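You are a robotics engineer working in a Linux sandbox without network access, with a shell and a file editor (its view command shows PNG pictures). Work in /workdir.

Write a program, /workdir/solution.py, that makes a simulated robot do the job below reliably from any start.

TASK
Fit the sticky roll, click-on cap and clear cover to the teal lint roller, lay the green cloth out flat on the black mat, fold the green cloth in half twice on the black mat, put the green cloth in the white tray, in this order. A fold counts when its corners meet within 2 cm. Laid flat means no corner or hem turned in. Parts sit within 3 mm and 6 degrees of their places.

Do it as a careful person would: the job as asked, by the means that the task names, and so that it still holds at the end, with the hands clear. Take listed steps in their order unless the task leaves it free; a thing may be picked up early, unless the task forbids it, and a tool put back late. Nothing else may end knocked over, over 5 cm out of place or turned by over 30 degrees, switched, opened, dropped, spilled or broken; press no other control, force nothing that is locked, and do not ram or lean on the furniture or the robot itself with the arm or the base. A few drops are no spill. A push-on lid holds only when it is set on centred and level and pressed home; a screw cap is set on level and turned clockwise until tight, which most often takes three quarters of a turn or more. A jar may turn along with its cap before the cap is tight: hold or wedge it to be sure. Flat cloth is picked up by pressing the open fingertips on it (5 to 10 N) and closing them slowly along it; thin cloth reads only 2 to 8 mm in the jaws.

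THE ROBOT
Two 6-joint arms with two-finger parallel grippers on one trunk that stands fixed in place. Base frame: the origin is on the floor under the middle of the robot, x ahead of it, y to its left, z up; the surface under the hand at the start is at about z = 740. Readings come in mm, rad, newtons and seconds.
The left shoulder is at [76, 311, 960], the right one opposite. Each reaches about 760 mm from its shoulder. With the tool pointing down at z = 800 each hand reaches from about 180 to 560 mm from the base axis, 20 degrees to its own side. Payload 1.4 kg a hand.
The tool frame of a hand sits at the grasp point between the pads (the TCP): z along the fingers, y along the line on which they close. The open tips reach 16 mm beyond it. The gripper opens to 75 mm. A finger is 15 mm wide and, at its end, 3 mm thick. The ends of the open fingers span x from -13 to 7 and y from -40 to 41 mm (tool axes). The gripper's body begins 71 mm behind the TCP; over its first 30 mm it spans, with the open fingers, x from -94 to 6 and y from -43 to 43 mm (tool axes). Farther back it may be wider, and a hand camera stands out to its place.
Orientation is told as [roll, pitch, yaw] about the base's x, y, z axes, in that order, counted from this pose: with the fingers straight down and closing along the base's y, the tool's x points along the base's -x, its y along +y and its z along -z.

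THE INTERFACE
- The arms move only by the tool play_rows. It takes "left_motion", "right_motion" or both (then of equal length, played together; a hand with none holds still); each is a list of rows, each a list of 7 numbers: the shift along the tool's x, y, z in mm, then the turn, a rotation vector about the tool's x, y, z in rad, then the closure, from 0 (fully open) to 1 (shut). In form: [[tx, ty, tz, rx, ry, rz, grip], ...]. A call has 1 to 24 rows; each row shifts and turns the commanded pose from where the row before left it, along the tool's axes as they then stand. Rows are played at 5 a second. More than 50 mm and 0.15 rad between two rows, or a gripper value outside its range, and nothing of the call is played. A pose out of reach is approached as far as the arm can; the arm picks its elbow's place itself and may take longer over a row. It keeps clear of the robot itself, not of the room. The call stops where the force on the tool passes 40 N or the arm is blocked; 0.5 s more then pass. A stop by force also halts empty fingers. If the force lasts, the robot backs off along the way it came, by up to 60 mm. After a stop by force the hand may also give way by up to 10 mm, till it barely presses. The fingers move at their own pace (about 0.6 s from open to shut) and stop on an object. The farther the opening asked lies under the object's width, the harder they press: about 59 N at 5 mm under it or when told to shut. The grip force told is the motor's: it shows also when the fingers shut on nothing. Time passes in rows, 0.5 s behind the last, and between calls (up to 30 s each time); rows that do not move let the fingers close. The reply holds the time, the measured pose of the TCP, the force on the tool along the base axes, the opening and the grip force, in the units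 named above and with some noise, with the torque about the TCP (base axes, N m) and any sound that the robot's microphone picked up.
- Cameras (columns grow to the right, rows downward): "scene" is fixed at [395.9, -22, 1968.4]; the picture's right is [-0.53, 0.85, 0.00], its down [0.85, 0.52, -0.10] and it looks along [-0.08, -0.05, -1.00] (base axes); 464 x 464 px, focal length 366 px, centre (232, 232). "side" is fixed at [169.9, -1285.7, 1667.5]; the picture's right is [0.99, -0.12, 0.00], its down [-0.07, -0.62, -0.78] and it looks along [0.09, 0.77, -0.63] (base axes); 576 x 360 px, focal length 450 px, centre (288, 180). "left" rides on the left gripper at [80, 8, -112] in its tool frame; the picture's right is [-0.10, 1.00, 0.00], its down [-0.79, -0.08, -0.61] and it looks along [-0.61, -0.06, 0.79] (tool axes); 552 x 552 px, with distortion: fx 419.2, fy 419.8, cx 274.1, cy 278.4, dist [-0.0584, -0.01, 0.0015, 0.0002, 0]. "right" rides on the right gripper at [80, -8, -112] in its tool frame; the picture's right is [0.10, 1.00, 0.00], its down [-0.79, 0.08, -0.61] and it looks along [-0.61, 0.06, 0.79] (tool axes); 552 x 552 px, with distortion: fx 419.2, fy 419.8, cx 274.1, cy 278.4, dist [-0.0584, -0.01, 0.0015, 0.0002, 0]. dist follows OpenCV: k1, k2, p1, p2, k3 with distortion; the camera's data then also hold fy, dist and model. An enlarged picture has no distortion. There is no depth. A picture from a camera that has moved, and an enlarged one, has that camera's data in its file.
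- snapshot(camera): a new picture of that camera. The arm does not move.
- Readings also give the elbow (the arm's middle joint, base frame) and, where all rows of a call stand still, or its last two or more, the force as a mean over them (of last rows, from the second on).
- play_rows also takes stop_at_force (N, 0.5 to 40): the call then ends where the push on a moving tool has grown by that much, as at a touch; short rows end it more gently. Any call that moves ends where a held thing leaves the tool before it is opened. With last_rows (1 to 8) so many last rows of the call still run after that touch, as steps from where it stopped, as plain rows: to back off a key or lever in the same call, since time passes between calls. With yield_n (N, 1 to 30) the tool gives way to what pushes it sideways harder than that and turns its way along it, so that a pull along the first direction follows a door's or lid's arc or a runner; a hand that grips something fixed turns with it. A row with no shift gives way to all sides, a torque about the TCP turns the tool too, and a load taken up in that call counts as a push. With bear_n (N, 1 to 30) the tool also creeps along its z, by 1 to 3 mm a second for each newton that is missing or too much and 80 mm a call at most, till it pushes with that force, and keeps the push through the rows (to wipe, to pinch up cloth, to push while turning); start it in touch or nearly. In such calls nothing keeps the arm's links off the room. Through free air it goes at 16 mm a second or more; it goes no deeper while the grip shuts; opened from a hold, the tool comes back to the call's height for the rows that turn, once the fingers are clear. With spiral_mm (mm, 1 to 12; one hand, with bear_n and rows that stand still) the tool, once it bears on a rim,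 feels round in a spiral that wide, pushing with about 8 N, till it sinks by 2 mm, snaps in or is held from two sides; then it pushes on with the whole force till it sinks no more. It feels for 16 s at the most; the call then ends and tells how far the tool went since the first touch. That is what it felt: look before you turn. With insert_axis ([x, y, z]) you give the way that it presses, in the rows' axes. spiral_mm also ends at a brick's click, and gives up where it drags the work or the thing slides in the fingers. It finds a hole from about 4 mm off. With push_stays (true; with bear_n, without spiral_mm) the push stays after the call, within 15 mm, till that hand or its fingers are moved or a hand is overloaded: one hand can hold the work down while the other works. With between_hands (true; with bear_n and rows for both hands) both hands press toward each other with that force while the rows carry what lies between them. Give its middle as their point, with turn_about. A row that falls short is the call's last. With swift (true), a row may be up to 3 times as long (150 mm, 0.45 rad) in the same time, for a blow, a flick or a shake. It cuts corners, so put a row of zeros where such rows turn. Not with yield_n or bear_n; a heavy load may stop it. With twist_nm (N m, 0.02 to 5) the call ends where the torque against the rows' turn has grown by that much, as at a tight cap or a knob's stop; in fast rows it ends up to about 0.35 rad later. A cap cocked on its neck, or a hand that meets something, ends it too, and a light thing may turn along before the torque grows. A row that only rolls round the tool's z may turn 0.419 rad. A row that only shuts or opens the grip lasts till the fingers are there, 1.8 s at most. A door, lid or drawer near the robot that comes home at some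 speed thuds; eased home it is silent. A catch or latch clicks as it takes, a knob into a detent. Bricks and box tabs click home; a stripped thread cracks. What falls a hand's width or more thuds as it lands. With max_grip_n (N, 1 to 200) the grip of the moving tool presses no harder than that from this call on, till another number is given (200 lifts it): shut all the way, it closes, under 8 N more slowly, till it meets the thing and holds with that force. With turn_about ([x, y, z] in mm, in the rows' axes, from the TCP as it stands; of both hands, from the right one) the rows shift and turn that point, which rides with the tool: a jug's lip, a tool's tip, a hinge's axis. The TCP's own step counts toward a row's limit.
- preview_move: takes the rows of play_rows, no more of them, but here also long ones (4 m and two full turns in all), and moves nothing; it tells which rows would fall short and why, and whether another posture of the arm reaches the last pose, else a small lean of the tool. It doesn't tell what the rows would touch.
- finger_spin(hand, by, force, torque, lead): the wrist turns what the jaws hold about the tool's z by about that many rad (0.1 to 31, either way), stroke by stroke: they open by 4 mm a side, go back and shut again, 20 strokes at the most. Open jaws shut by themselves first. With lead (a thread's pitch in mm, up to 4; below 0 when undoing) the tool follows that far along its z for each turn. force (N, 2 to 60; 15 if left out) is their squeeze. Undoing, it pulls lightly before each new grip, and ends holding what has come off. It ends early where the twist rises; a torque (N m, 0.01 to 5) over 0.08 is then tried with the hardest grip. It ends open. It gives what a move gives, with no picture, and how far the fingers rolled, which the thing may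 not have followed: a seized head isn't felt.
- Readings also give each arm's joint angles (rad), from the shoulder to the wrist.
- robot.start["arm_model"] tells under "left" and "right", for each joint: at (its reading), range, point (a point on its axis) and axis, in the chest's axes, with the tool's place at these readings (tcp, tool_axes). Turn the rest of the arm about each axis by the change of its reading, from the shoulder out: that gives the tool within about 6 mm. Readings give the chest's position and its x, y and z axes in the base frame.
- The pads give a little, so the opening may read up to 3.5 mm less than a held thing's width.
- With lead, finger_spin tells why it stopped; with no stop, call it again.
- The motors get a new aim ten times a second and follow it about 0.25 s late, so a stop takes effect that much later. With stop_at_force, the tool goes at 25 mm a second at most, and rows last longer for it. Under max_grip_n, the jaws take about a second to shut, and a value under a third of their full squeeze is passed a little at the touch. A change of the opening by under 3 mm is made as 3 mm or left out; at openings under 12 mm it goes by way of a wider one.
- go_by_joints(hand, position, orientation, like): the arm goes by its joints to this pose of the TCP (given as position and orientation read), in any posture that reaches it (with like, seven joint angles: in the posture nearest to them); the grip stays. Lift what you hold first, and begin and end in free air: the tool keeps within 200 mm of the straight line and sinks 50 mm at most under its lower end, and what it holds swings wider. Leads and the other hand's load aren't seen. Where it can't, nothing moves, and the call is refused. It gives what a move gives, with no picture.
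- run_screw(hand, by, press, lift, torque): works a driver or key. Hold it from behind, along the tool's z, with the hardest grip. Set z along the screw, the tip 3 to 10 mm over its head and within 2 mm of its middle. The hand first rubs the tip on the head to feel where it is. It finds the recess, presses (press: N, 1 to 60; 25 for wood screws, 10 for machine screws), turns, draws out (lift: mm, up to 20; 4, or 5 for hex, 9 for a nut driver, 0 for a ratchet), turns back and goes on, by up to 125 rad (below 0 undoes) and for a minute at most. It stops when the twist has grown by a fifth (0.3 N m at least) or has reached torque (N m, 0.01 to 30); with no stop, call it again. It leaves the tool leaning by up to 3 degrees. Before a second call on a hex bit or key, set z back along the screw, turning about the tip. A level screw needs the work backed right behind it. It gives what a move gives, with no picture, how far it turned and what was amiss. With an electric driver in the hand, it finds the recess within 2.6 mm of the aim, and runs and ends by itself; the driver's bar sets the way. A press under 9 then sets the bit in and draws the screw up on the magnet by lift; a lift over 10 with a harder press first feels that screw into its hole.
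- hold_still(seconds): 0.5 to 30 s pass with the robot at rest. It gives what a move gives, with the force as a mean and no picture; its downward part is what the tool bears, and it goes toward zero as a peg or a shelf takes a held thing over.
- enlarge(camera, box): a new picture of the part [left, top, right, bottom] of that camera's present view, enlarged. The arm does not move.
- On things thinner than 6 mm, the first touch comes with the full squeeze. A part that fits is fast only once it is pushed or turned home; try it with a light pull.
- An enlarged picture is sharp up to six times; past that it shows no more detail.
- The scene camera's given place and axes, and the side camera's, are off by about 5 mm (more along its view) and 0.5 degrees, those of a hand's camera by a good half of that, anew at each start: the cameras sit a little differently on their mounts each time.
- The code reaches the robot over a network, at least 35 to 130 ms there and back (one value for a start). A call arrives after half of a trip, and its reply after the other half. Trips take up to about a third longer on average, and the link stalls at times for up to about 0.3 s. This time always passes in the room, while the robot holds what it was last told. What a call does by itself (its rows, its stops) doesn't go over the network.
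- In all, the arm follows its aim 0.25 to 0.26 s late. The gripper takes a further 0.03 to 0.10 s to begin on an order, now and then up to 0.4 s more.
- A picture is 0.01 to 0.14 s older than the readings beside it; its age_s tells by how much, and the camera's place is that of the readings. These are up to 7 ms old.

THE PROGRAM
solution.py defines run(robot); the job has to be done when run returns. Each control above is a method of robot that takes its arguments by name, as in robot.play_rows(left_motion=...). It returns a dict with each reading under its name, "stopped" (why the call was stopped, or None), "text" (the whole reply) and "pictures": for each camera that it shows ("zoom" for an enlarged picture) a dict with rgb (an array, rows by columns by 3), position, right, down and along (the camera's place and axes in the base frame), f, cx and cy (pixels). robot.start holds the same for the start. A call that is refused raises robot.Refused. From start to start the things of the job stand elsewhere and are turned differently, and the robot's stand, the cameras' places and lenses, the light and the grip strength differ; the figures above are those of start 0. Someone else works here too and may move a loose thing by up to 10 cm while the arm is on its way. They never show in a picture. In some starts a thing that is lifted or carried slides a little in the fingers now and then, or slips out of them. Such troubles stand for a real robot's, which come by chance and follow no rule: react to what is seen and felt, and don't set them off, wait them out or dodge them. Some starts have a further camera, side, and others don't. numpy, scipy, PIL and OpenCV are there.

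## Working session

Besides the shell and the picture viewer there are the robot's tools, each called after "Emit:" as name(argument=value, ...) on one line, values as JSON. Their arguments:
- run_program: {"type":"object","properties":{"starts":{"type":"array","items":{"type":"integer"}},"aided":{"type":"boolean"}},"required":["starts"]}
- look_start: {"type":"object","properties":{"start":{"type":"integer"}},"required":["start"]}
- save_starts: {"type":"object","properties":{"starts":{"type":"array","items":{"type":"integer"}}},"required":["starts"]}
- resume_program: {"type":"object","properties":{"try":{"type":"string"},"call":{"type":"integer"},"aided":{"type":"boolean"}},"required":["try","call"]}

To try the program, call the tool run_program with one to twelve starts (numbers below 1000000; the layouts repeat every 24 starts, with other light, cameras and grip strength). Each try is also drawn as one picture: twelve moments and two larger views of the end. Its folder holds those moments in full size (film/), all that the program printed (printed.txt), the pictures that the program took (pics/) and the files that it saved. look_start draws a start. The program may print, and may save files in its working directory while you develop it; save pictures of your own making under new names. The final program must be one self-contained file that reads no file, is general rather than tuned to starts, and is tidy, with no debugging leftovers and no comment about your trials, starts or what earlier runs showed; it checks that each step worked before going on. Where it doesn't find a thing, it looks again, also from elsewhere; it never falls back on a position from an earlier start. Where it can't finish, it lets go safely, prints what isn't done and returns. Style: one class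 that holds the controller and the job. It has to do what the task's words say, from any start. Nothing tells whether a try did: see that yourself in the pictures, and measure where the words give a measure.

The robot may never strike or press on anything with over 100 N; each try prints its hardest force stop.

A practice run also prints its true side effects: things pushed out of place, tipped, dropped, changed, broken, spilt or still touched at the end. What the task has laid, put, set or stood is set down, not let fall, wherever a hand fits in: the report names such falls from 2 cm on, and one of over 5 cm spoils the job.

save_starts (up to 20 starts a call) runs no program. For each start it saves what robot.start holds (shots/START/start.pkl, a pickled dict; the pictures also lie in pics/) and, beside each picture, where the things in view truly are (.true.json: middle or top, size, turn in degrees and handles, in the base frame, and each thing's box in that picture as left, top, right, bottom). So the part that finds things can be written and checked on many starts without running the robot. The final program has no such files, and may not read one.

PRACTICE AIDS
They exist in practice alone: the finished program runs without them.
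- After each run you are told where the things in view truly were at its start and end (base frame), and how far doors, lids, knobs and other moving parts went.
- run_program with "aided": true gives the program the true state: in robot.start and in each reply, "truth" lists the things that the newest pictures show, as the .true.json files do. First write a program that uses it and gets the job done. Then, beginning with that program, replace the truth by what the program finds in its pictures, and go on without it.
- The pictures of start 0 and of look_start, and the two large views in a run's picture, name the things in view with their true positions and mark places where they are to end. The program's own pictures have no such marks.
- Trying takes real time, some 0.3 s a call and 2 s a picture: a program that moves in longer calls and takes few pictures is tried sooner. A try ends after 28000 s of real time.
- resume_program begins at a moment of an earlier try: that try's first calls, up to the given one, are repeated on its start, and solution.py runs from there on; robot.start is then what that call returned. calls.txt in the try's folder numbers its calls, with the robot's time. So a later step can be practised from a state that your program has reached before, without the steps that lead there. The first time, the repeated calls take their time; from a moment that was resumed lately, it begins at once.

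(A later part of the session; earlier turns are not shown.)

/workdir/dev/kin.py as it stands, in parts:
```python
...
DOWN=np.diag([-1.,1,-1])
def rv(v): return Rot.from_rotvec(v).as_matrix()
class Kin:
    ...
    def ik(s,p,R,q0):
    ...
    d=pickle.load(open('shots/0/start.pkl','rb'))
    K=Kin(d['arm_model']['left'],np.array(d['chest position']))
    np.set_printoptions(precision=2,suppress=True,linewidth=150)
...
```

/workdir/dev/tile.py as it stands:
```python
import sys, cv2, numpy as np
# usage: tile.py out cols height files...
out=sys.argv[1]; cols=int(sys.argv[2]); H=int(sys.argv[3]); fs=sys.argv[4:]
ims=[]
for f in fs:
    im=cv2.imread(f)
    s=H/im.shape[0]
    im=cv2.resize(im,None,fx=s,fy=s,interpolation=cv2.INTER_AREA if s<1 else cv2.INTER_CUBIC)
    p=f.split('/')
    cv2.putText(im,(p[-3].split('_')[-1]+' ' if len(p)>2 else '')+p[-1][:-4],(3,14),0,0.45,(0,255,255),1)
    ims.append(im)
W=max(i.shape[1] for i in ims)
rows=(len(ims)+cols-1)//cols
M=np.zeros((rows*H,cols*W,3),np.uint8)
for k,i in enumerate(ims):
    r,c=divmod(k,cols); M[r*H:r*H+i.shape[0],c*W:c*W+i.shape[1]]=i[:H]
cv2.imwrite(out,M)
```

View /workdir/dev/t.png

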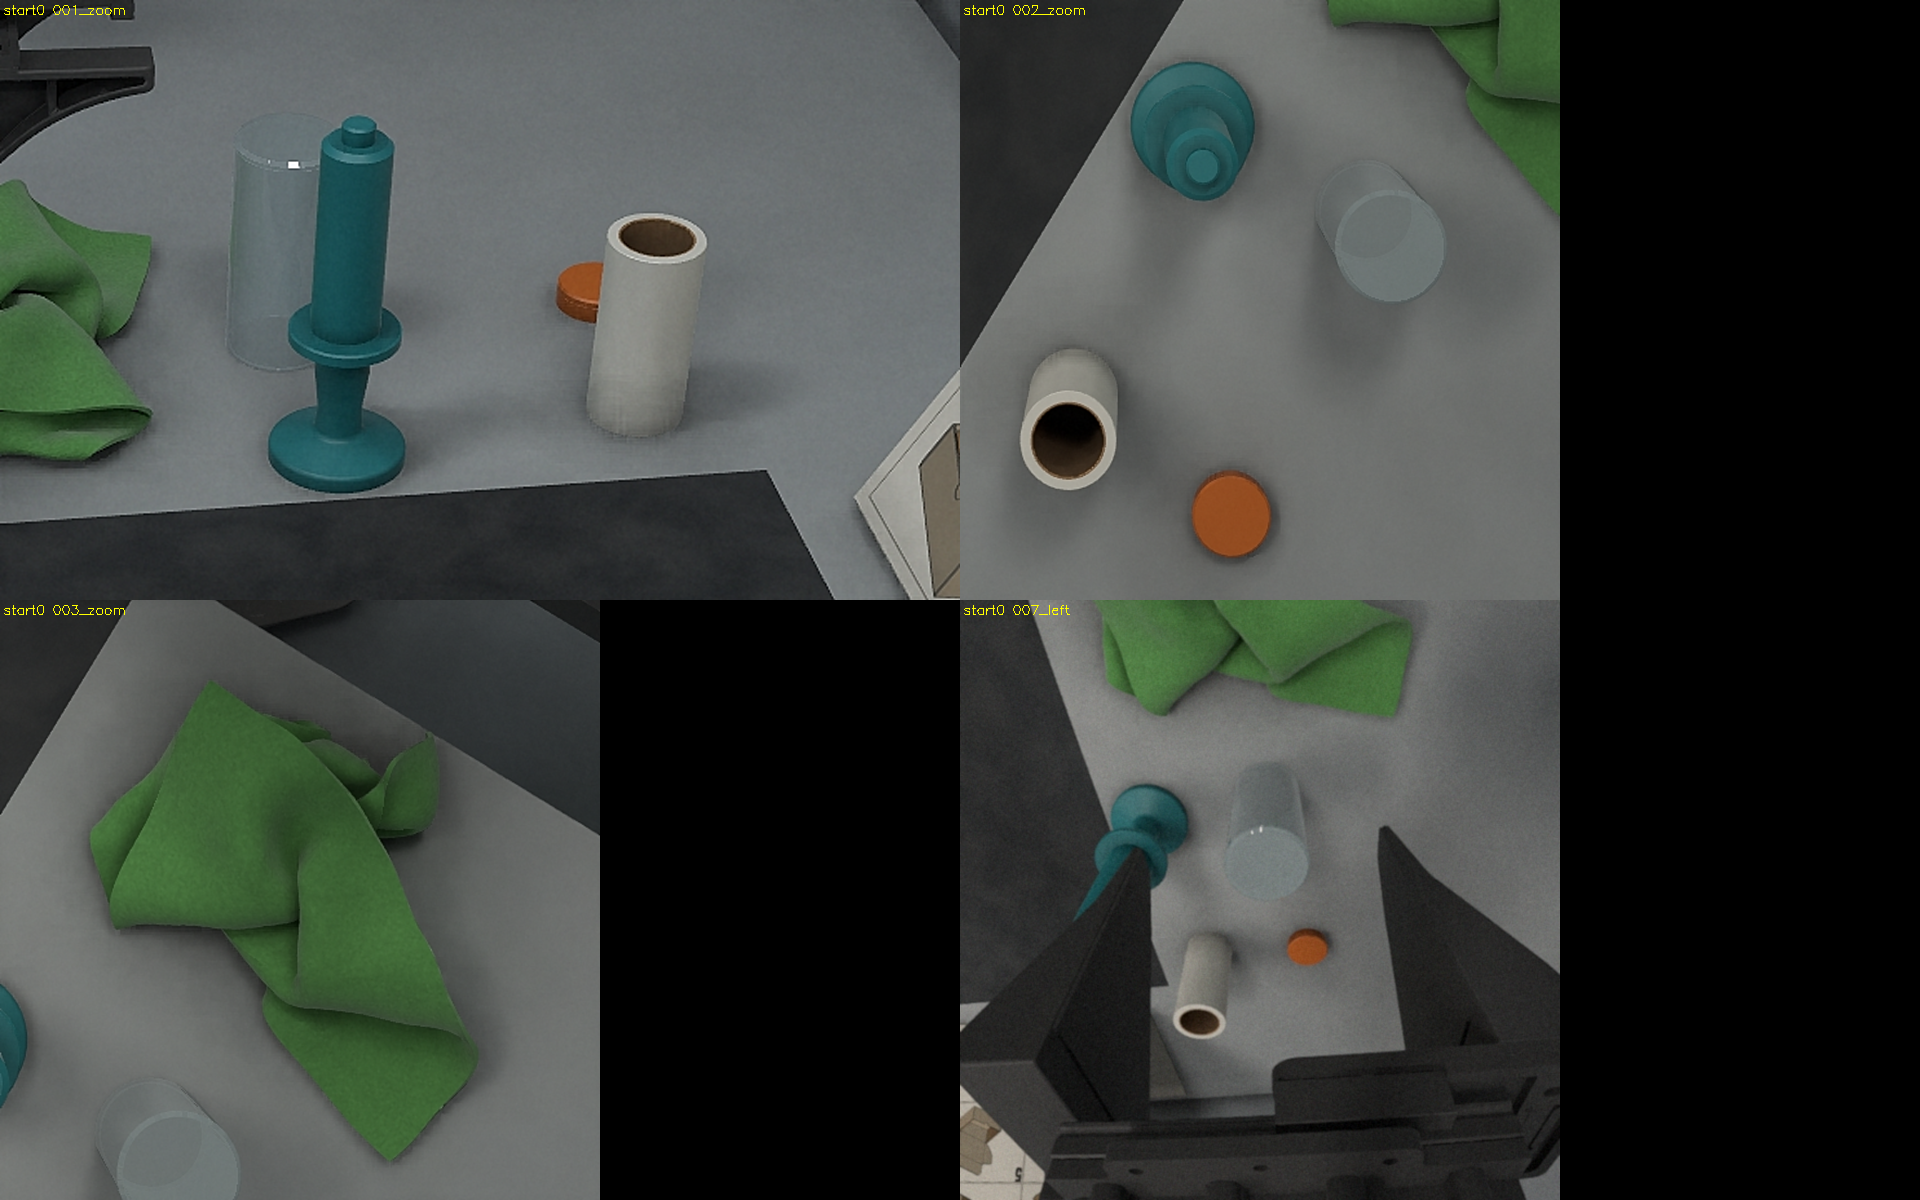

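```bash
cd /workdir; P=runs/004_start0/pics; python3 dev/tile.py dev/t.png 3 380 $P/006_zoom.png $P/018_zoom.png $P/026_zoom.png $P/034_zoom.png $P/082_zoom.png $P/089_zoom.png $P/033_right.png $P/078_right.png $P/090_right.png
```

```text
(no output)
```

View /workdir/dev/t.png

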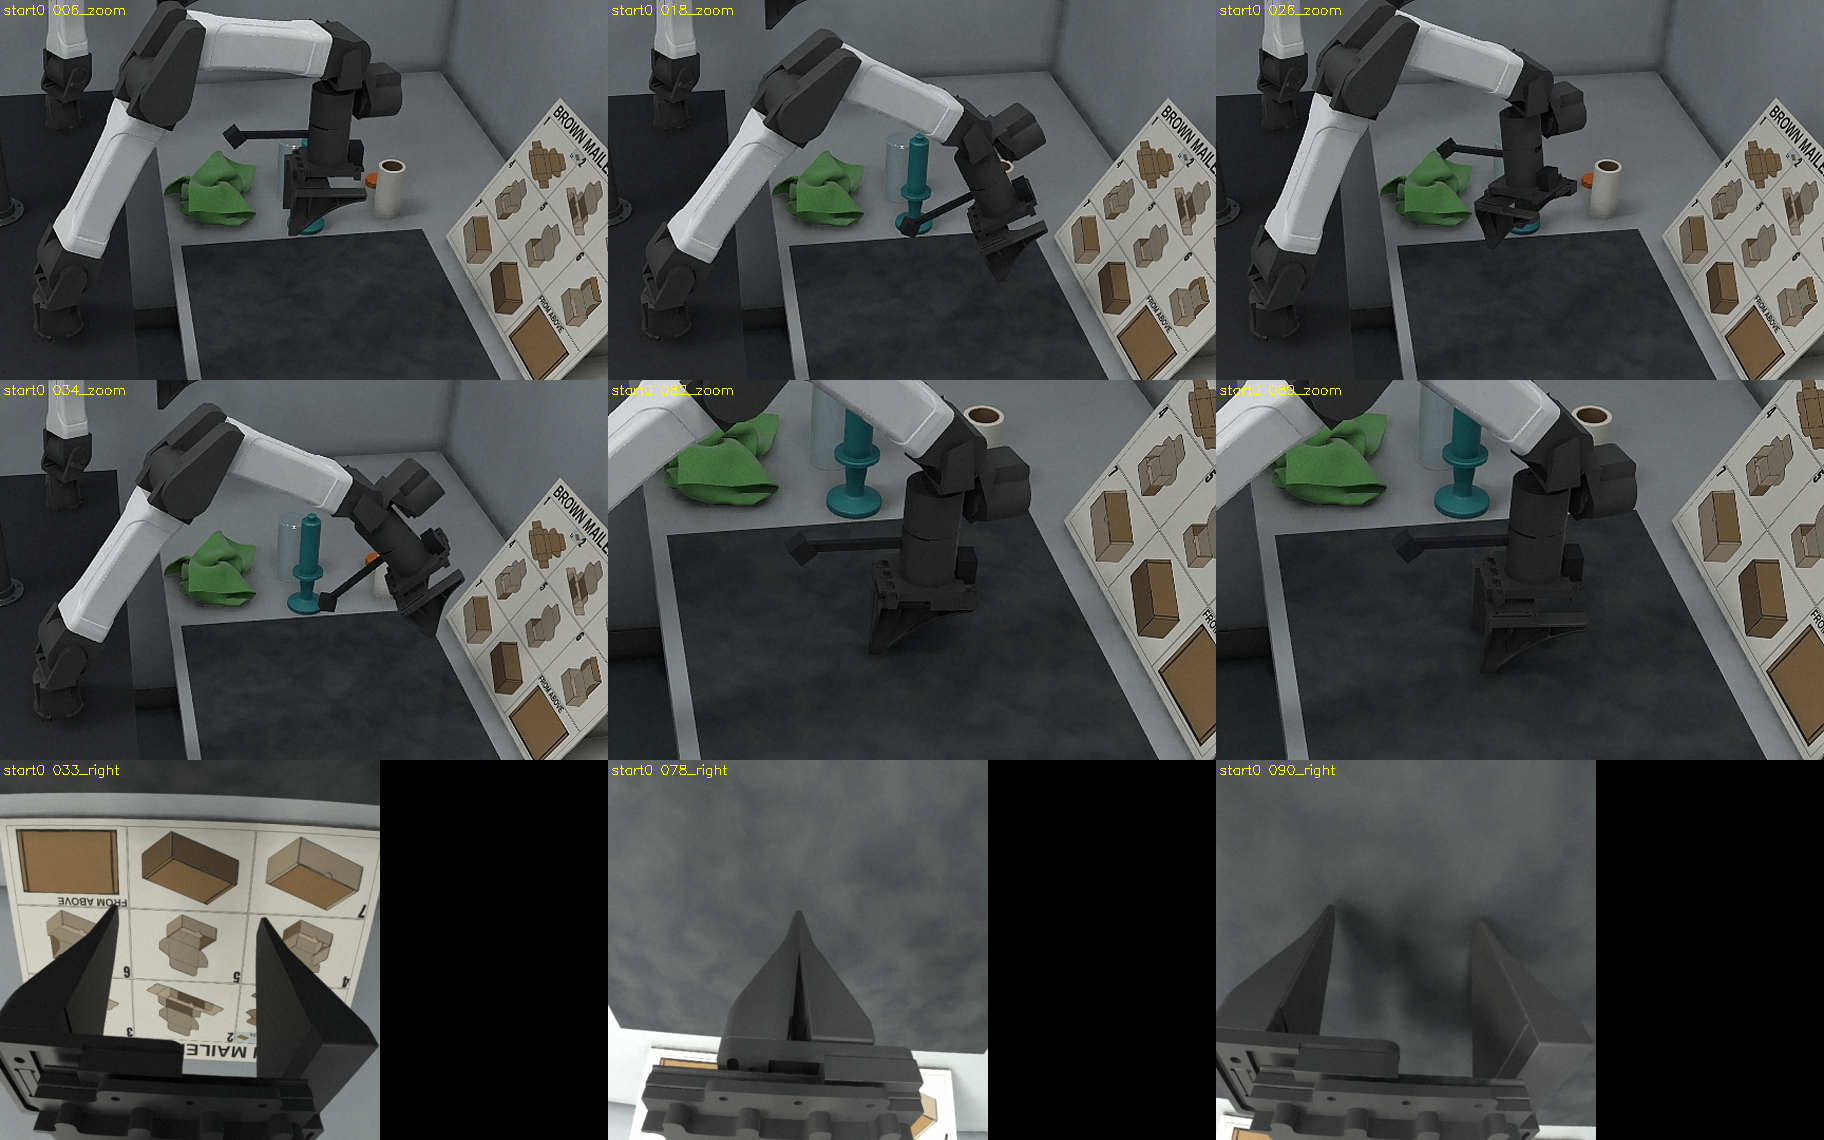

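```bash
cd /workdir; cat > dev/u.py <<'E'
import json, numpy as np, cv2, glob
np.set_printoptions(precision=2,suppress=True,linewidth=170)
def load(f):
    f=f.replace('.png','').replace('.json','')
    p=json.load(open(f+'.json')); p={k:(np.array(v) if isinstance(v,list) else v) for k,v in p.items()}
    p['rgb']=cv2.imread(f+'.png')[...,::-1].copy(); return p
def proj(p,X):
    X=np.asarray(X,float)-p['position']
    z=X@p['along']; x=X@p['right']/z; y=X@p['down']/z
    if 'dist' in p:
        k1,k2,p1,p2,k3=p['dist']; r2=x*x+y*y; d=1+k1*r2+k2*r2*r2
        x,y=x*d+2*p1*x*y+p2*(r2+2*x*x),y*d+p1*(r2+2*y*y)+2*p2*x*y
    return np.stack([p['cx']+p['f']*x,p['cy']+p.get('fy',p['f'])*y],-1)
def dots(im,uv,c=(255,0,0)):
    for u,v in uv:
        if 0<=u<im.shape[1] and 0<=v<im.shape[0]: im[int(v),int(u)]=c
def save(f,im): cv2.imwrite(f,np.ascontiguousarray(im[...,::-1]))
def tile(f,ims,cols):
    H=max(i.shape[0] for i in ims);W=max(i.shape[1] for i in ims); rows=(len(ims)+cols-1)//cols
    M=np.zeros((rows*H,cols*W,3),np.uint8)
    for k,i in enumerate(ims):
        if i.ndim==2: i=np.dstack([i]*3)
        r,c=divmod(k,cols); M[r*H:r*H+i.shape[0],c*W:c*W+i.shape[1]]=i
    save(f,M)
def truth(s):
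    T={}
    for f in glob.glob(f'/workdir/shots/{s}/pics/*.true.json'):
        for t in json.load(open(f))['things']: T[t['name']]=t
    return T
def rect(c,sx,sy,z,n=300):
    t=np.linspace(-1,1,n); o=np.ones(n)
    P=np.vstack([np.c_[t,o],np.c_[t,-o],np.c_[o,t],np.c_[-o,t]])*[sx/2,sy/2]+c[:2]
    return np.c_[P,np.full(len(P),z)]
def circ(c,r,z,n=120):
    a=np.linspace(0,2*np.pi,n); return np.c_[c[0]+r*np.cos(a),c[1]+r*np.sin(a),np.full(n,z)]
E
cat > dev/o1.py <<'E'
from u import *
ims=[]
for s,f in [(0,'runs/004_start0/pics/025_right'),(0,'runs/004_start0/pics/029_right'),(0,'runs/003_start0/pics/007_left')]+[(s,f'shots/{s}/pics/000_{h}') for s,h in [(2,'right'),(4,'right'),(20,'left')]]:
    p=load(f); T=truth(s); im=p['rgb']
    dots(im,proj(p,rect(np.array(T['black mat']['top']),440,490,740,900)))
    for n in ['teal lint roller','sticky roll','clear cover','click-on cap']:
        t=T[n]; dots(im,proj(p,circ(t['centre'],t['size'][0]/2,740)),(255,255,0))
    ims.append(im)
tile('dev/t.png',ims,3)
E
PYTHONPATH=dev python3 dev/o1.py
```

```text
Traceback (most recent call last):
  File "/workdir/dev/o1.py", line 1, in <module>
    from u import *
  File "/workdir/dev/u.py", line 1, in <module>
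    import json, numpy as np, cv2, glob
ModuleNotFoundError: No module named 'cv2'
```

View /workdir/dev/t.png

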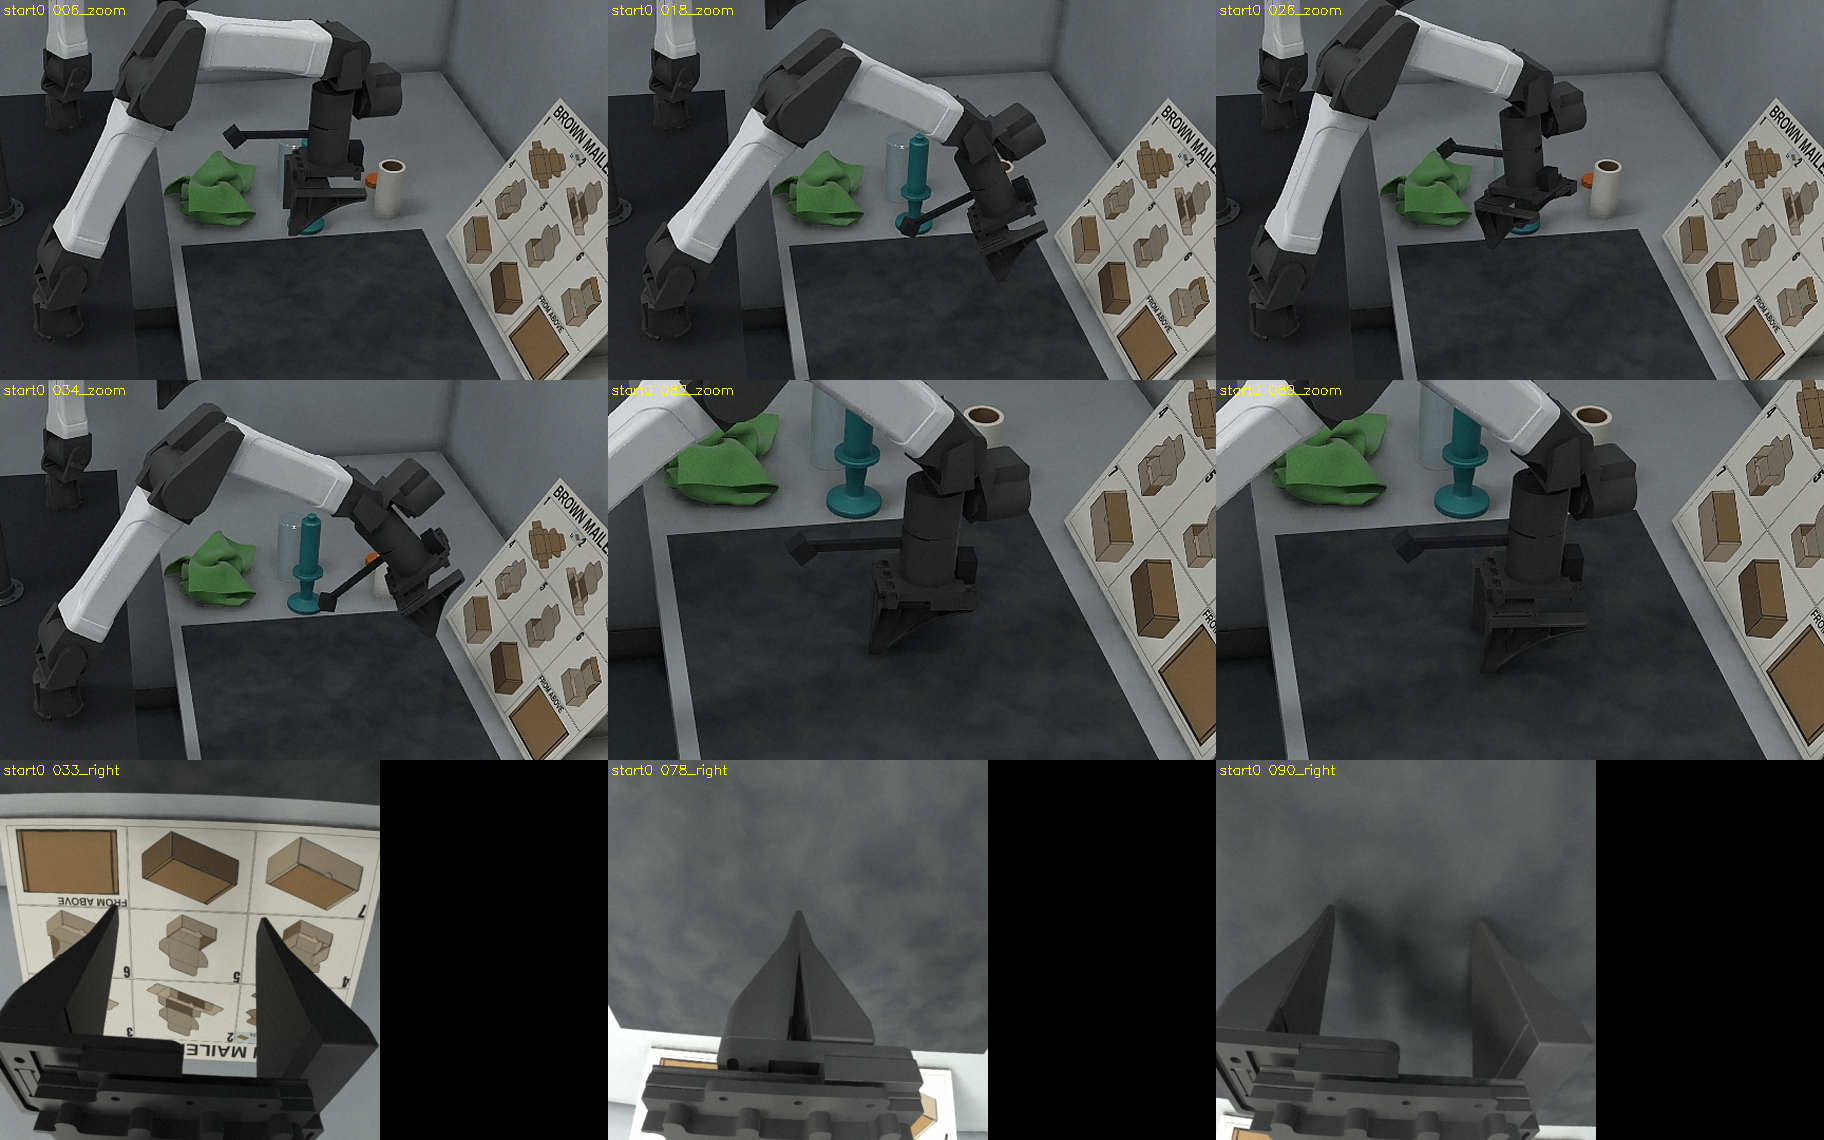

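```bash
cd /workdir; rm dev/t.png; python3 dev/o1.py
```

```text
(no output)
```

View /workdir/dev/t.png

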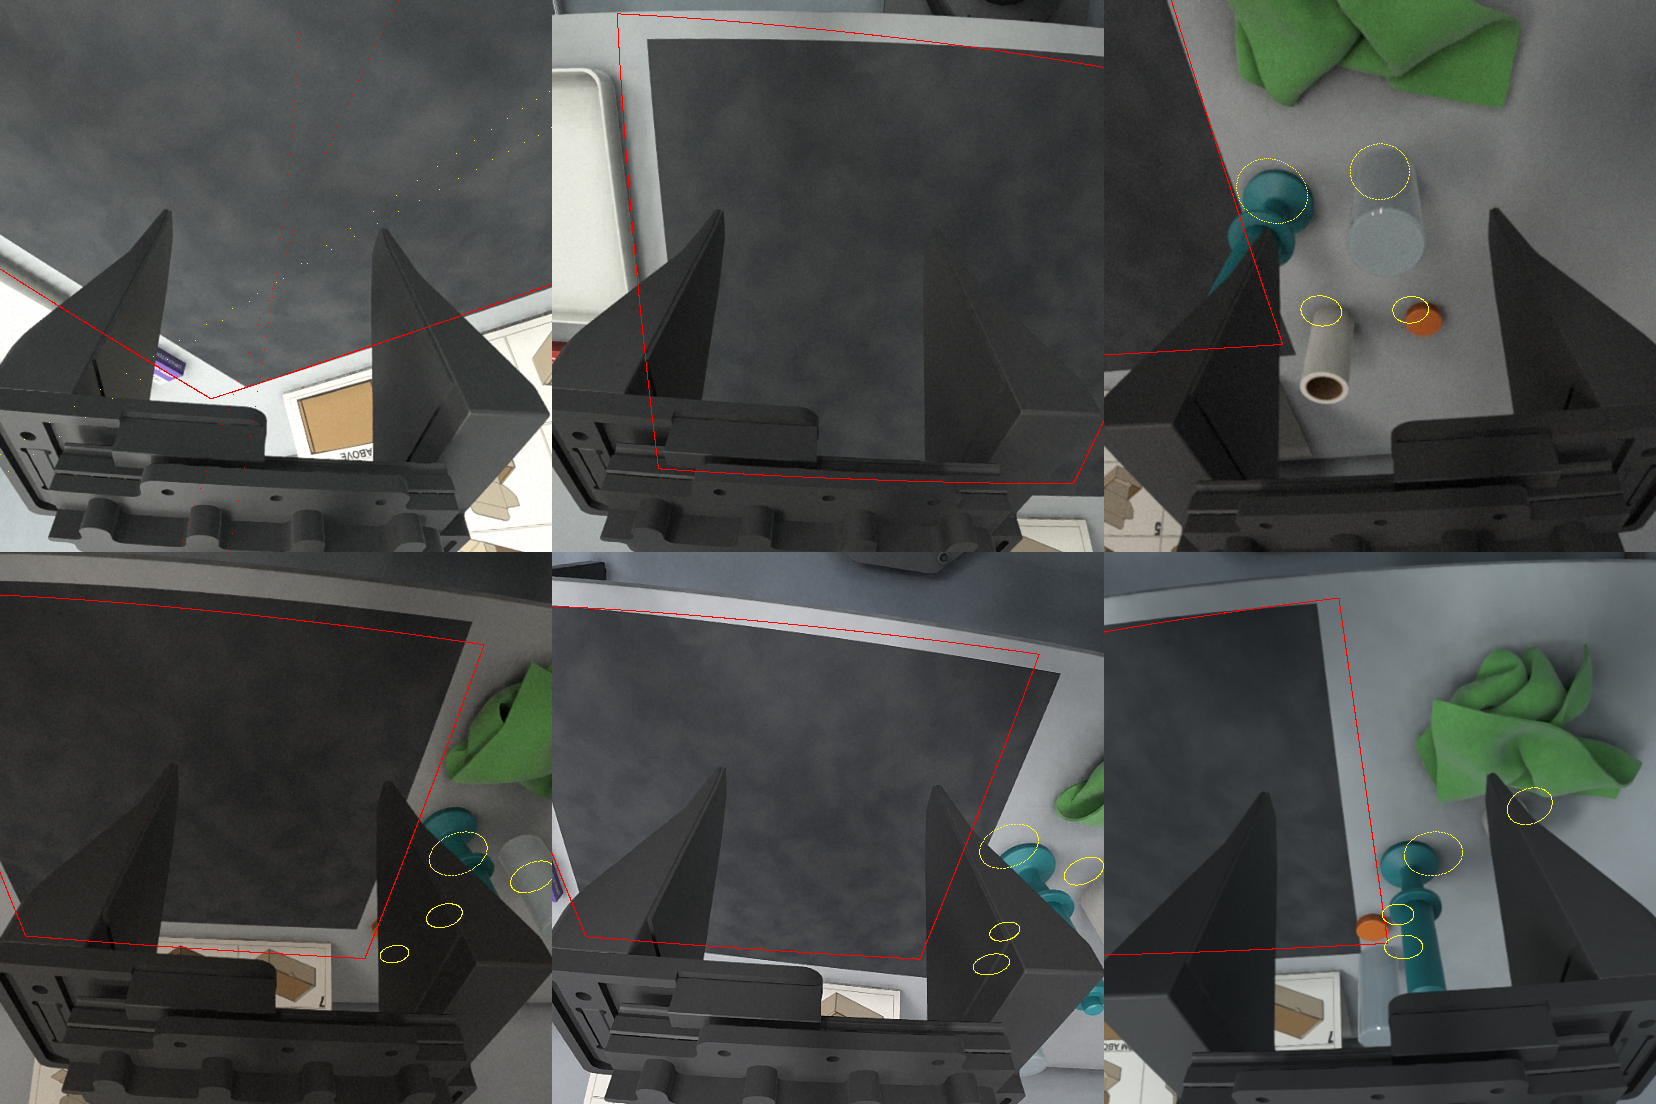

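```bash
cd /workdir; cat > dev/exp_cal.py <<'E'
def run(robot):
    import pickle
    chest=np.array(robot.start['chest position'])
    K={h:Kin(robot.start['arm_model'][h],chest) for h in ['left','right']}
    def pose(r,h): return np.array(r[h+'_position']),Rot.from_euler('xyz',r[h+'_orientation']).as_matrix()@DOWN
    def ori(yaw,tilt,roll=0): return rv([0,0,np.radians(yaw)])@rv([0,-np.radians(tilt),0])@rv([np.radians(roll),0,0])@DOWN
    cmd={h:pose(robot.start,h) for h in K}; log=[]
    last=[robot.start]
    def rec(tag,h,r): log.append(dict(tag=tag,h=h,cmd=cmd[h],r={k:v for k,v in r.items() if k!='truth'})); last[0]=r if h+'_position' in r else last[0]
    def go(h,p,R,step=30,g=0,**k):
        p0,R0=cmd[h]; p=np.array(p,float)
        w=Rot.from_matrix(R0.T@R).as_rotvec()
        n=int(max(1,np.ceil(np.linalg.norm(p-p0)/step),np.ceil(np.linalg.norm(w)/0.12)))
        rows=[list((R0@rv(w*i/n)).T@(p-p0)/n)+list(w/n)+[g] for i in range(n)]
        for i in range(0,n,24): r=robot.play_rows(**{h+'_motion':rows[i:i+24]},**k)
        cmd[h]=(p,R); rec('go',h,r)
        if r['stopped']: print(r['stopped'])
    def gj(h,p,R):
        r=robot.go_by_joints(hand=h,position=[float(x) for x in p],orientation=[float(x) for x in Rot.from_matrix(R@DOWN.T).as_euler('xyz')])
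        cmd[h]=(np.array(p,float),R); rec('gj',h,r); print(r['time'],np.array(r[h+'_position'])-p,r['text'].split('\n')[-1])
    mat=[t for t in robot.start['truth'] if t['name']=='black mat'][0]['top']
    rng=np.random.default_rng(0)
    gj('left',[200,520,1000],ori(50,0))
    for h,sg in [('right',-1),('left',1)]:
        gj(h,[300,mat[1]-sg*0,1000],ori(0,0))
        n=0
        while n<36:
            p=np.array([rng.uniform(280,520),mat[1]+rng.uniform(-220,100),rng.uniform(830,1030)])
            if h=='right': p[1]=min(p[1],0)
            R=ori(rng.uniform(-80,80) if h=='right' else rng.uniform(-100,30),rng.uniform(-25,35),rng.uniform(-20,20))
            q,e=K[h].ik(p,R,last[0][h+'_joint angles'])
            if e>0.5 or q[3]<0.4 or abs(q[4])>1.45 or abs(q[6])>1.9: continue
            look=R@np.array([-0.61,0,0.79]); c=p+R@np.array([80,0,-112.]); hit=c+look*(740-c[2])/look[2]
            if look[2]>-0.45 or abs(hit[0]-mat[0])>260 or abs(hit[1]-mat[1])>280 or max(abs(hit[0]-mat[0]),abs(hit[1]-mat[1]))<130: continue
            go(h,p,R,g=n%2); rec('pic',h,robot.snapshot(camera=h)); n+=1
        gj(h,[200,sg*520,1000],ori(sg*50,0))
    rec('scene','left',robot.snapshot(camera='scene'))
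    pickle.dump(dict(log=log,start=robot.start),open('log.pkl','wb'))
E
(sed '/^if __name__/,$d' dev/kin.py; cat dev/exp_cal.py) > solution.py
```

```text
(no output)
```

Emit:
run_program(starts=[3,22], aided=true)

```text
start 3: the program crashed; ended at 110 s after 76 calls; force stops 0; side effects: none; picture: runs/005_start3/film.png
truly, at the start (base frame, mm): teal lint roller middle [495.0, 330.0, 832.0], turned -89.0 degrees; sticky roll middle [578.0, 299.0, 790.0], turned -163.0 degrees; clear cover middle [637.0, 213.0, 800.0], turned -152.0 degrees; click-on cap middle [460.0, 214.0, 746.0], turned 173.0 degrees; green cloth middle [336.0, 345.0, 762.0], its own corners [[248.0, 387.0, 745.0], [332.0, 299.0, 742.0], [273.0, 286.0, 769.0], [427.0, 469.0, 744.0]], 23% lying open; black mat top [475.0, -55.0, 740.0], turned -90.0 degrees; cloth tray top [385.0, -435.0, 744.0], turned -90.0 degrees
truly, at the end (base frame, mm): teal lint roller middle [495.0, 330.0, 832.0], turned -89.0 degrees; sticky roll middle [578.0, 299.0, 790.0], turned -163.0 degrees; clear cover middle [637.0, 213.0, 800.0], turned -152.0 degrees; click-on cap middle [460.0, 214.0, 746.0], turned 173.0 degrees; green cloth middle [336.0, 345.0, 762.0], its own corners [[248.0, 387.0, 745.0], [332.0, 299.0, 742.0], [273.0, 286.0, 769.0], [427.0, 469.0, 744.0]], 23% lying open; black mat top [475.0, -55.0, 740.0], turned -90.0 degrees; cloth tray top [385.0, -435.0, 744.0], turned -90.0 degrees; white tray middle [385.0, -435.0, 752.0], turned -90.0 degrees
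1.5 [ 1.7 -0.7  0.1] chest axes: [[1.0, 0.0001, 0.0], [-0.0001, 1.0, 0.0], [0.0, 0.0, 1.0]]
2.3 [ 0.4  1.4 -2.9] chest axes: [[1.0, 0.0, 0.0], [0.0, 1.0, 0.0], [0.0, 0.0, 1.0]]
109.4 [-1.1  0.5 -2.5] chest axes: [[1.0, -0.0001, 0.0], [0.0001, 1.0, 0.0], [0.0, 0.0, 1.0]]
Traceback (most recent call last):
  File "solution.py", line 54, in run
    gj(h,[300,mat[1]-sg*0,1000],ori(0,0))
    ~~^^^^^^^^^^^^^^^^^^^^^^^^^^^^^^^^^^^
  File "solution.py", line 48, in gj
    r=robot.go_by_joints(hand=h,position=[float(x) for x in p],orientation=[float(x) for x in Rot.from_matrix(R@DOWN.T).as_euler('xyz')])
Refused: it found no way there; nothing moved

start 22: the program crashed; ended at 2 s after 2 calls; force stops 0; side effects: none; picture: runs/005_start22/film.png
truly, at the start (base frame, mm): teal lint roller middle [489.0, 281.0, 832.0], turned -120.0 degrees; sticky roll middle [518.0, 379.0, 790.0], turned -26.0 degrees; clear cover middle [652.0, 369.0, 800.0], turned 51.0 degrees; click-on cap middle [617.0, 283.0, 746.0], turned -66.0 degrees; green cloth middle [367.0, 436.0, 763.0], its own corners [[274.0, 467.0, 742.0], [361.0, 395.0, 741.0], [299.0, 381.0, 765.0], [456.0, 562.0, 745.0]], 22% lying open; black mat top [475.0, -5.0, 740.0], turned -90.0 degrees; cloth tray top [385.0, -385.0, 744.0], turned -90.0 degrees
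truly, at the end (base frame, mm): teal lint roller middle [489.0, 281.0, 832.0], turned -120.0 degrees; sticky roll middle [518.0, 379.0, 790.0], turned -26.0 degrees; clear cover middle [652.0, 369.0, 800.0], turned 51.0 degrees; click-on cap middle [617.0, 283.0, 746.0], turned -66.0 degrees; green cloth middle [367.0, 436.0, 763.0], its own corners [[274.0, 467.0, 742.0], [361.0, 395.0, 741.0], [299.0, 381.0, 765.0], [456.0, 562.0, 745.0]], 22% lying open; black mat top [475.0, -5.0, 740.0], turned -90.0 degrees; cloth tray top [385.0, -385.0, 744.0], turned -90.0 degrees
1.4 [ 0.  -1.1 -0.3] chest axes: [[1.0, 0.0001, 0.0], [-0.0001, 1.0, 0.0], [0.0, 0.0, 1.0]]
Traceback (most recent call last):
  File "solution.py", line 54, in run
    gj(h,[300,mat[1]-sg*0,1000],ori(0,0))
    ~~^^^^^^^^^^^^^^^^^^^^^^^^^^^^^^^^^^^
  File "solution.py", line 48, in gj
    r=robot.go_by_joints(hand=h,position=[float(x) for x in p],orientation=[float(x) for x in Rot.from_matrix(R@DOWN.T).as_euler('xyz')])
Refused: it found no way there; nothing moved
```

```bash
cd /workdir; ls runs; ls runs/*_start3
```

```text
003_start0
004_start0
005_start22
005_start3
calls.txt
film
film.png
pics
printed.txt
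solution.py
```

```bash
cd /workdir; sed -i 's/gj(h,\[300,mat\[1\]-sg\*0,1000\],ori(0,0))/gj(h,[380,mat[1]+sg*50,980],ori(0,20))/' dev/exp_cal.py
sed -i "s/    def gj(h,p,R):/    def gj(h,p,R):\n        print('ik',K[h].ik(np.array(p,float),R,last[0][h+'_joint angles']))/" dev/exp_cal.py
(sed '/^if __name__/,$d' dev/kin.py; cat dev/exp_cal.py) > solution.py
```

```text
(no output)
```

Emit:
run_program(starts=[3,22], aided=true)

```text
start 3: the program ran to its end; ended at 209 s after 150 calls; force stops 0; side effects: none; picture: runs/006_start3/film.png
truly, at the start (base frame, mm): teal lint roller middle [495.0, 330.0, 832.0], turned -89.0 degrees; sticky roll middle [578.0, 299.0, 790.0], turned -163.0 degrees; clear cover middle [637.0, 213.0, 800.0], turned -152.0 degrees; click-on cap middle [460.0, 214.0, 746.0], turned 173.0 degrees; green cloth middle [336.0, 345.0, 762.0], its own corners [[248.0, 387.0, 745.0], [332.0, 299.0, 742.0], [273.0, 286.0, 769.0], [427.0, 469.0, 744.0]], 23% lying open; black mat top [475.0, -55.0, 740.0], turned -90.0 degrees; cloth tray top [385.0, -435.0, 744.0], turned -90.0 degrees
truly, at the end (base frame, mm): teal lint roller middle [495.0, 330.0, 832.0], turned -89.0 degrees; sticky roll middle [578.0, 299.0, 790.0], turned -163.0 degrees; clear cover middle [637.0, 213.0, 800.0], turned -152.0 degrees; click-on cap middle [460.0, 214.0, 746.0], turned 173.0 degrees; green cloth middle [336.0, 345.0, 762.0], its own corners [[248.0, 387.0, 745.0], [332.0, 299.0, 742.0], [273.0, 286.0, 769.0], [427.0, 469.0, 744.0]], 23% lying open; black mat top [475.0, -55.0, 740.0], turned -90.0 degrees; cloth tray top [385.0, -435.0, 744.0], turned -90.0 degrees; white tray middle [385.0, -435.0, 752.0],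 turned -90.0 degrees
ik (array([-0.98448844,  0.12422149,  0.        ,  1.61420537,  1.40324964,
        1.57085021, -0.11169629]), np.float64(0.002169770131220541))
1.5 [ 1.7 -0.7  0.1] chest axes: [[1.0, 0.0001, 0.0], [-0.0001, 1.0, 0.0], [0.0, 0.0, 1.0]]
ik (array([0.56893677, 0.25923796, 0.        , 1.52454878, 1.06024974,
       1.75605467, 0.54099681]), np.float64(0.0019943207439506293))
2.5 [ 0.3  3.9 -1. ] chest axes: [[1.0, 0.0, 0.0], [0.0, 1.0, 0.0], [0.0, 0.0, 1.0]]
ik (array([-0.98530527,  0.12558844,  0.        ,  1.61260084,  1.40338398,
        1.57072848, -0.11273608]), np.float64(0.004638138962641239))
109.3 [-0.6  0.7 -3. ] chest axes: [[1.0, -0.0001, 0.0], [0.0001, 1.0, 0.0], [0.0, 0.0, 1.0]]
ik (array([0.78647899, 0.57656287, 0.        , 1.0687606 , 1.24465223,
       1.81539978, 0.75550808]), np.float64(0.03818547425900704))
111.2 [-0.2  1.6  3.1] chest axes: [[1.0, -0.0001, 0.0], [0.0001, 1.0, 0.0], [0.0, 0.0, 1.0]]
ik (array([-0.98455192,  0.12404282,  0.        ,  1.61447494,  1.40312992,
        1.57081048, -0.11175488]), np.float64(0.047104405095390385))
209.1 [3.8 5.2 1.3] chest axes: [[1.0, 0.0002, 0.0], [-0.0002, 1.0, 0.0], [0.0, 0.0, 1.0]]

start 22: the program ran to its end; ended at 192 s after 150 calls; force stops 0; side effects: none; picture: runs/006_start22/film.png
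truly, at the start (base frame, mm): teal lint roller middle [489.0, 281.0, 832.0], turned -120.0 degrees; sticky roll middle [518.0, 379.0, 790.0], turned -26.0 degrees; clear cover middle [652.0, 369.0, 800.0], turned 51.0 degrees; click-on cap middle [617.0, 283.0, 746.0], turned -66.0 degrees; green cloth middle [367.0, 436.0, 763.0], its own corners [[274.0, 467.0, 742.0], [361.0, 395.0, 741.0], [299.0, 381.0, 765.0], [456.0, 562.0, 745.0]], 22% lying open; black mat top [475.0, -5.0, 740.0], turned -90.0 degrees; cloth tray top [385.0, -385.0, 744.0], turned -90.0 degrees
truly, at the end (base frame, mm): teal lint roller middle [453.0, 408.0, 766.0], turned -180.0 degrees; sticky roll middle [518.0, 383.0, 790.0], turned -32.0 degrees; clear cover middle [652.0, 369.0, 800.0], turned 51.0 degrees; click-on cap middle [617.0, 283.0, 746.0], turned -66.0 degrees; green cloth middle [366.0, 436.0, 763.0], its own corners [[274.0, 465.0, 742.0], [361.0, 395.0, 741.0], [299.0, 380.0, 765.0], [456.0, 563.0, 745.0]], 22% lying open; black mat top [475.0, -5.0, 740.0], turned -90.0 degrees; cloth tray top [385.0, -385.0, 744.0], turned -90.0 degrees; white tray middle [385.0, -385.0, 752.0], turned -90.0 degrees
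ik (array([-0.98513276,  0.12437329,  0.        ,  1.61361887,  1.40365653,
        1.57082283, -0.11239252]), np.float64(0.002650858665216334))
1.4 [-0.4 -1.6 -0.3] chest axes: [[1.0, 0.0001, 0.0], [-0.0001, 1.0, 0.0], [0.0, 0.0, 1.0]]
ik (array([0.67758064, 0.38396893, 0.        , 1.35630483, 1.12507712,
       1.78685818, 0.64746057]), np.float64(0.0009143860015036275))
2.3 [-0.5  4.  -4. ] chest axes: [[1.0, 0.0, 0.0], [0.0, 1.0, 0.0], [0.0, 0.0, 1.0]]
ik (array([-0.98539423,  0.12504519,  0.        ,  1.61272871,  1.40389321,
        1.57078639, -0.11267737]), np.float64(0.0007373946599609477))
101.5 [ 1.5  1.9 -5.7] chest axes: [[1.0, -0.0002, 0.0], [0.0002, 1.0, 0.0], [0.0, 0.0, 1.0]]
ik (array([0.69762863, 0.41272985, 0.        , 1.31575706, 1.14104514,
       1.79236218, 0.66724037]), np.float64(0.05409107557604429))
103.3 [-0.2  2.3  2. ] chest axes: [[1.0, -0.0001, 0.0], [0.0001, 1.0, 0.0], [0.0, 0.0, 1.0]]
ik (array([-0.98515641,  0.12432544,  0.        ,  1.61371891,  1.40358864,
        1.57082269, -0.11241416]), np.float64(0.01884383735390412))
191.8 [ 2.4  3.7 -1.7] chest axes: [[1.0, 0.0002, 0.0], [-0.0002, 1.0, 0.0], [0.0, 0.0, 1.0]]
```

```bash
cd /workdir; ls runs; ls runs/006_start3
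```

```text
003_start0
004_start0
005_start22
005_start3
006_start22
006_start3
calls.txt
film
film.png
log.pkl
pics
printed.txt
solution.py
```

```bash
cd /workdir; cat > dev/o2.py <<'E'
from u import *
from kin import *
L=pickle.load(open('runs/006_start3/log.pkl','rb'))
ims=[]
def pose(r,h): return np.array(r[h+'_position']),Rot.from_euler('xyz',r[h+'_orientation']).as_matrix()@DOWN
for h in ['right','left']:
  for g in [0,1]:
    E=[e for e in L['log'] if e['tag']=='pic' and e['h']==h]
    E=E[g::2]
    S=np.array([e['r']['pictures'][h]['rgb'] for e in E]).astype(float)
    m=S.mean(0); m=np.clip(m*1.8,0,255).astype(np.uint8)
    e=E[0]; r=[x for x in L['log'][:[id(a) for a in L['log']].index(id(e))] if x['tag']=='go'][-1]['r']
    p,R=pose(r,h); pic=e['r']['pictures'][h]
    print(h,R.T@(pic['position']-p),R.T@pic['right'],R.T@pic['down'],R.T@pic['along'],pic['f'],pic['cx'],pic['cy'],pic['dist'])
    w=r[h+'_gripper_width']/2
    for s in [-1,1]:
        for X,c in [([6,s*w,16],(255,0,0)),([0,s*w,16],(0,255,0)),([6,s*w,-55],(255,0,0)),([6,s*(w+24),-55],(255,255,0)),([6,s*(w+3),16],(255,255,0)),([0,s*w,0],(0,255,255)),([-94,s*w,-58],(255,0,255)),([6,s*43,-71],(255,255,255)),([6,s*43,-101],(255,255,255))]:
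            uv=proj(pic,p+R@np.array(X)); cv2.circle(m,tuple(int(x) for x in uv),2,c,-1)
    ims.append(cv2.resize(m[150:],None,fx=1.5,fy=1.5))
tile('dev/t.png',ims,2)
print(list(e['r']))
E
python3 dev/o2.py
```

```text
right [  80.15   -7.95 -111.13] [ 0.1  1.  -0. ] [-0.79  0.08 -0.61] [-0.61  0.06  0.79] 419.2 274.1 278.4 [-0.06 -0.01  0.    0.    0.  ]
right [  79.9    -7.75 -111.33] [ 0.1   0.99 -0.  ] [-0.79  0.08 -0.61] [-0.61  0.06  0.79] 419.2 274.1 278.4 [-0.06 -0.01  0.    0.    0.  ]
left [  79.83    7.57 -112.23] [-0.1  1.  -0. ] [-0.79 -0.08 -0.61] [-0.61 -0.06  0.79] 419.2 274.1 278.4 [-0.06 -0.01  0.    0.    0.  ]
left [  80.03    7.75 -112.21] [-0.1  1.  -0. ] [-0.79 -0.08 -0.61] [-0.61 -0.06  0.79] 419.2 274.1 278.4 [-0.06 -0.01  0.    0.    0.  ]
['stopped', 'text', 'taken', 'pictures']
```

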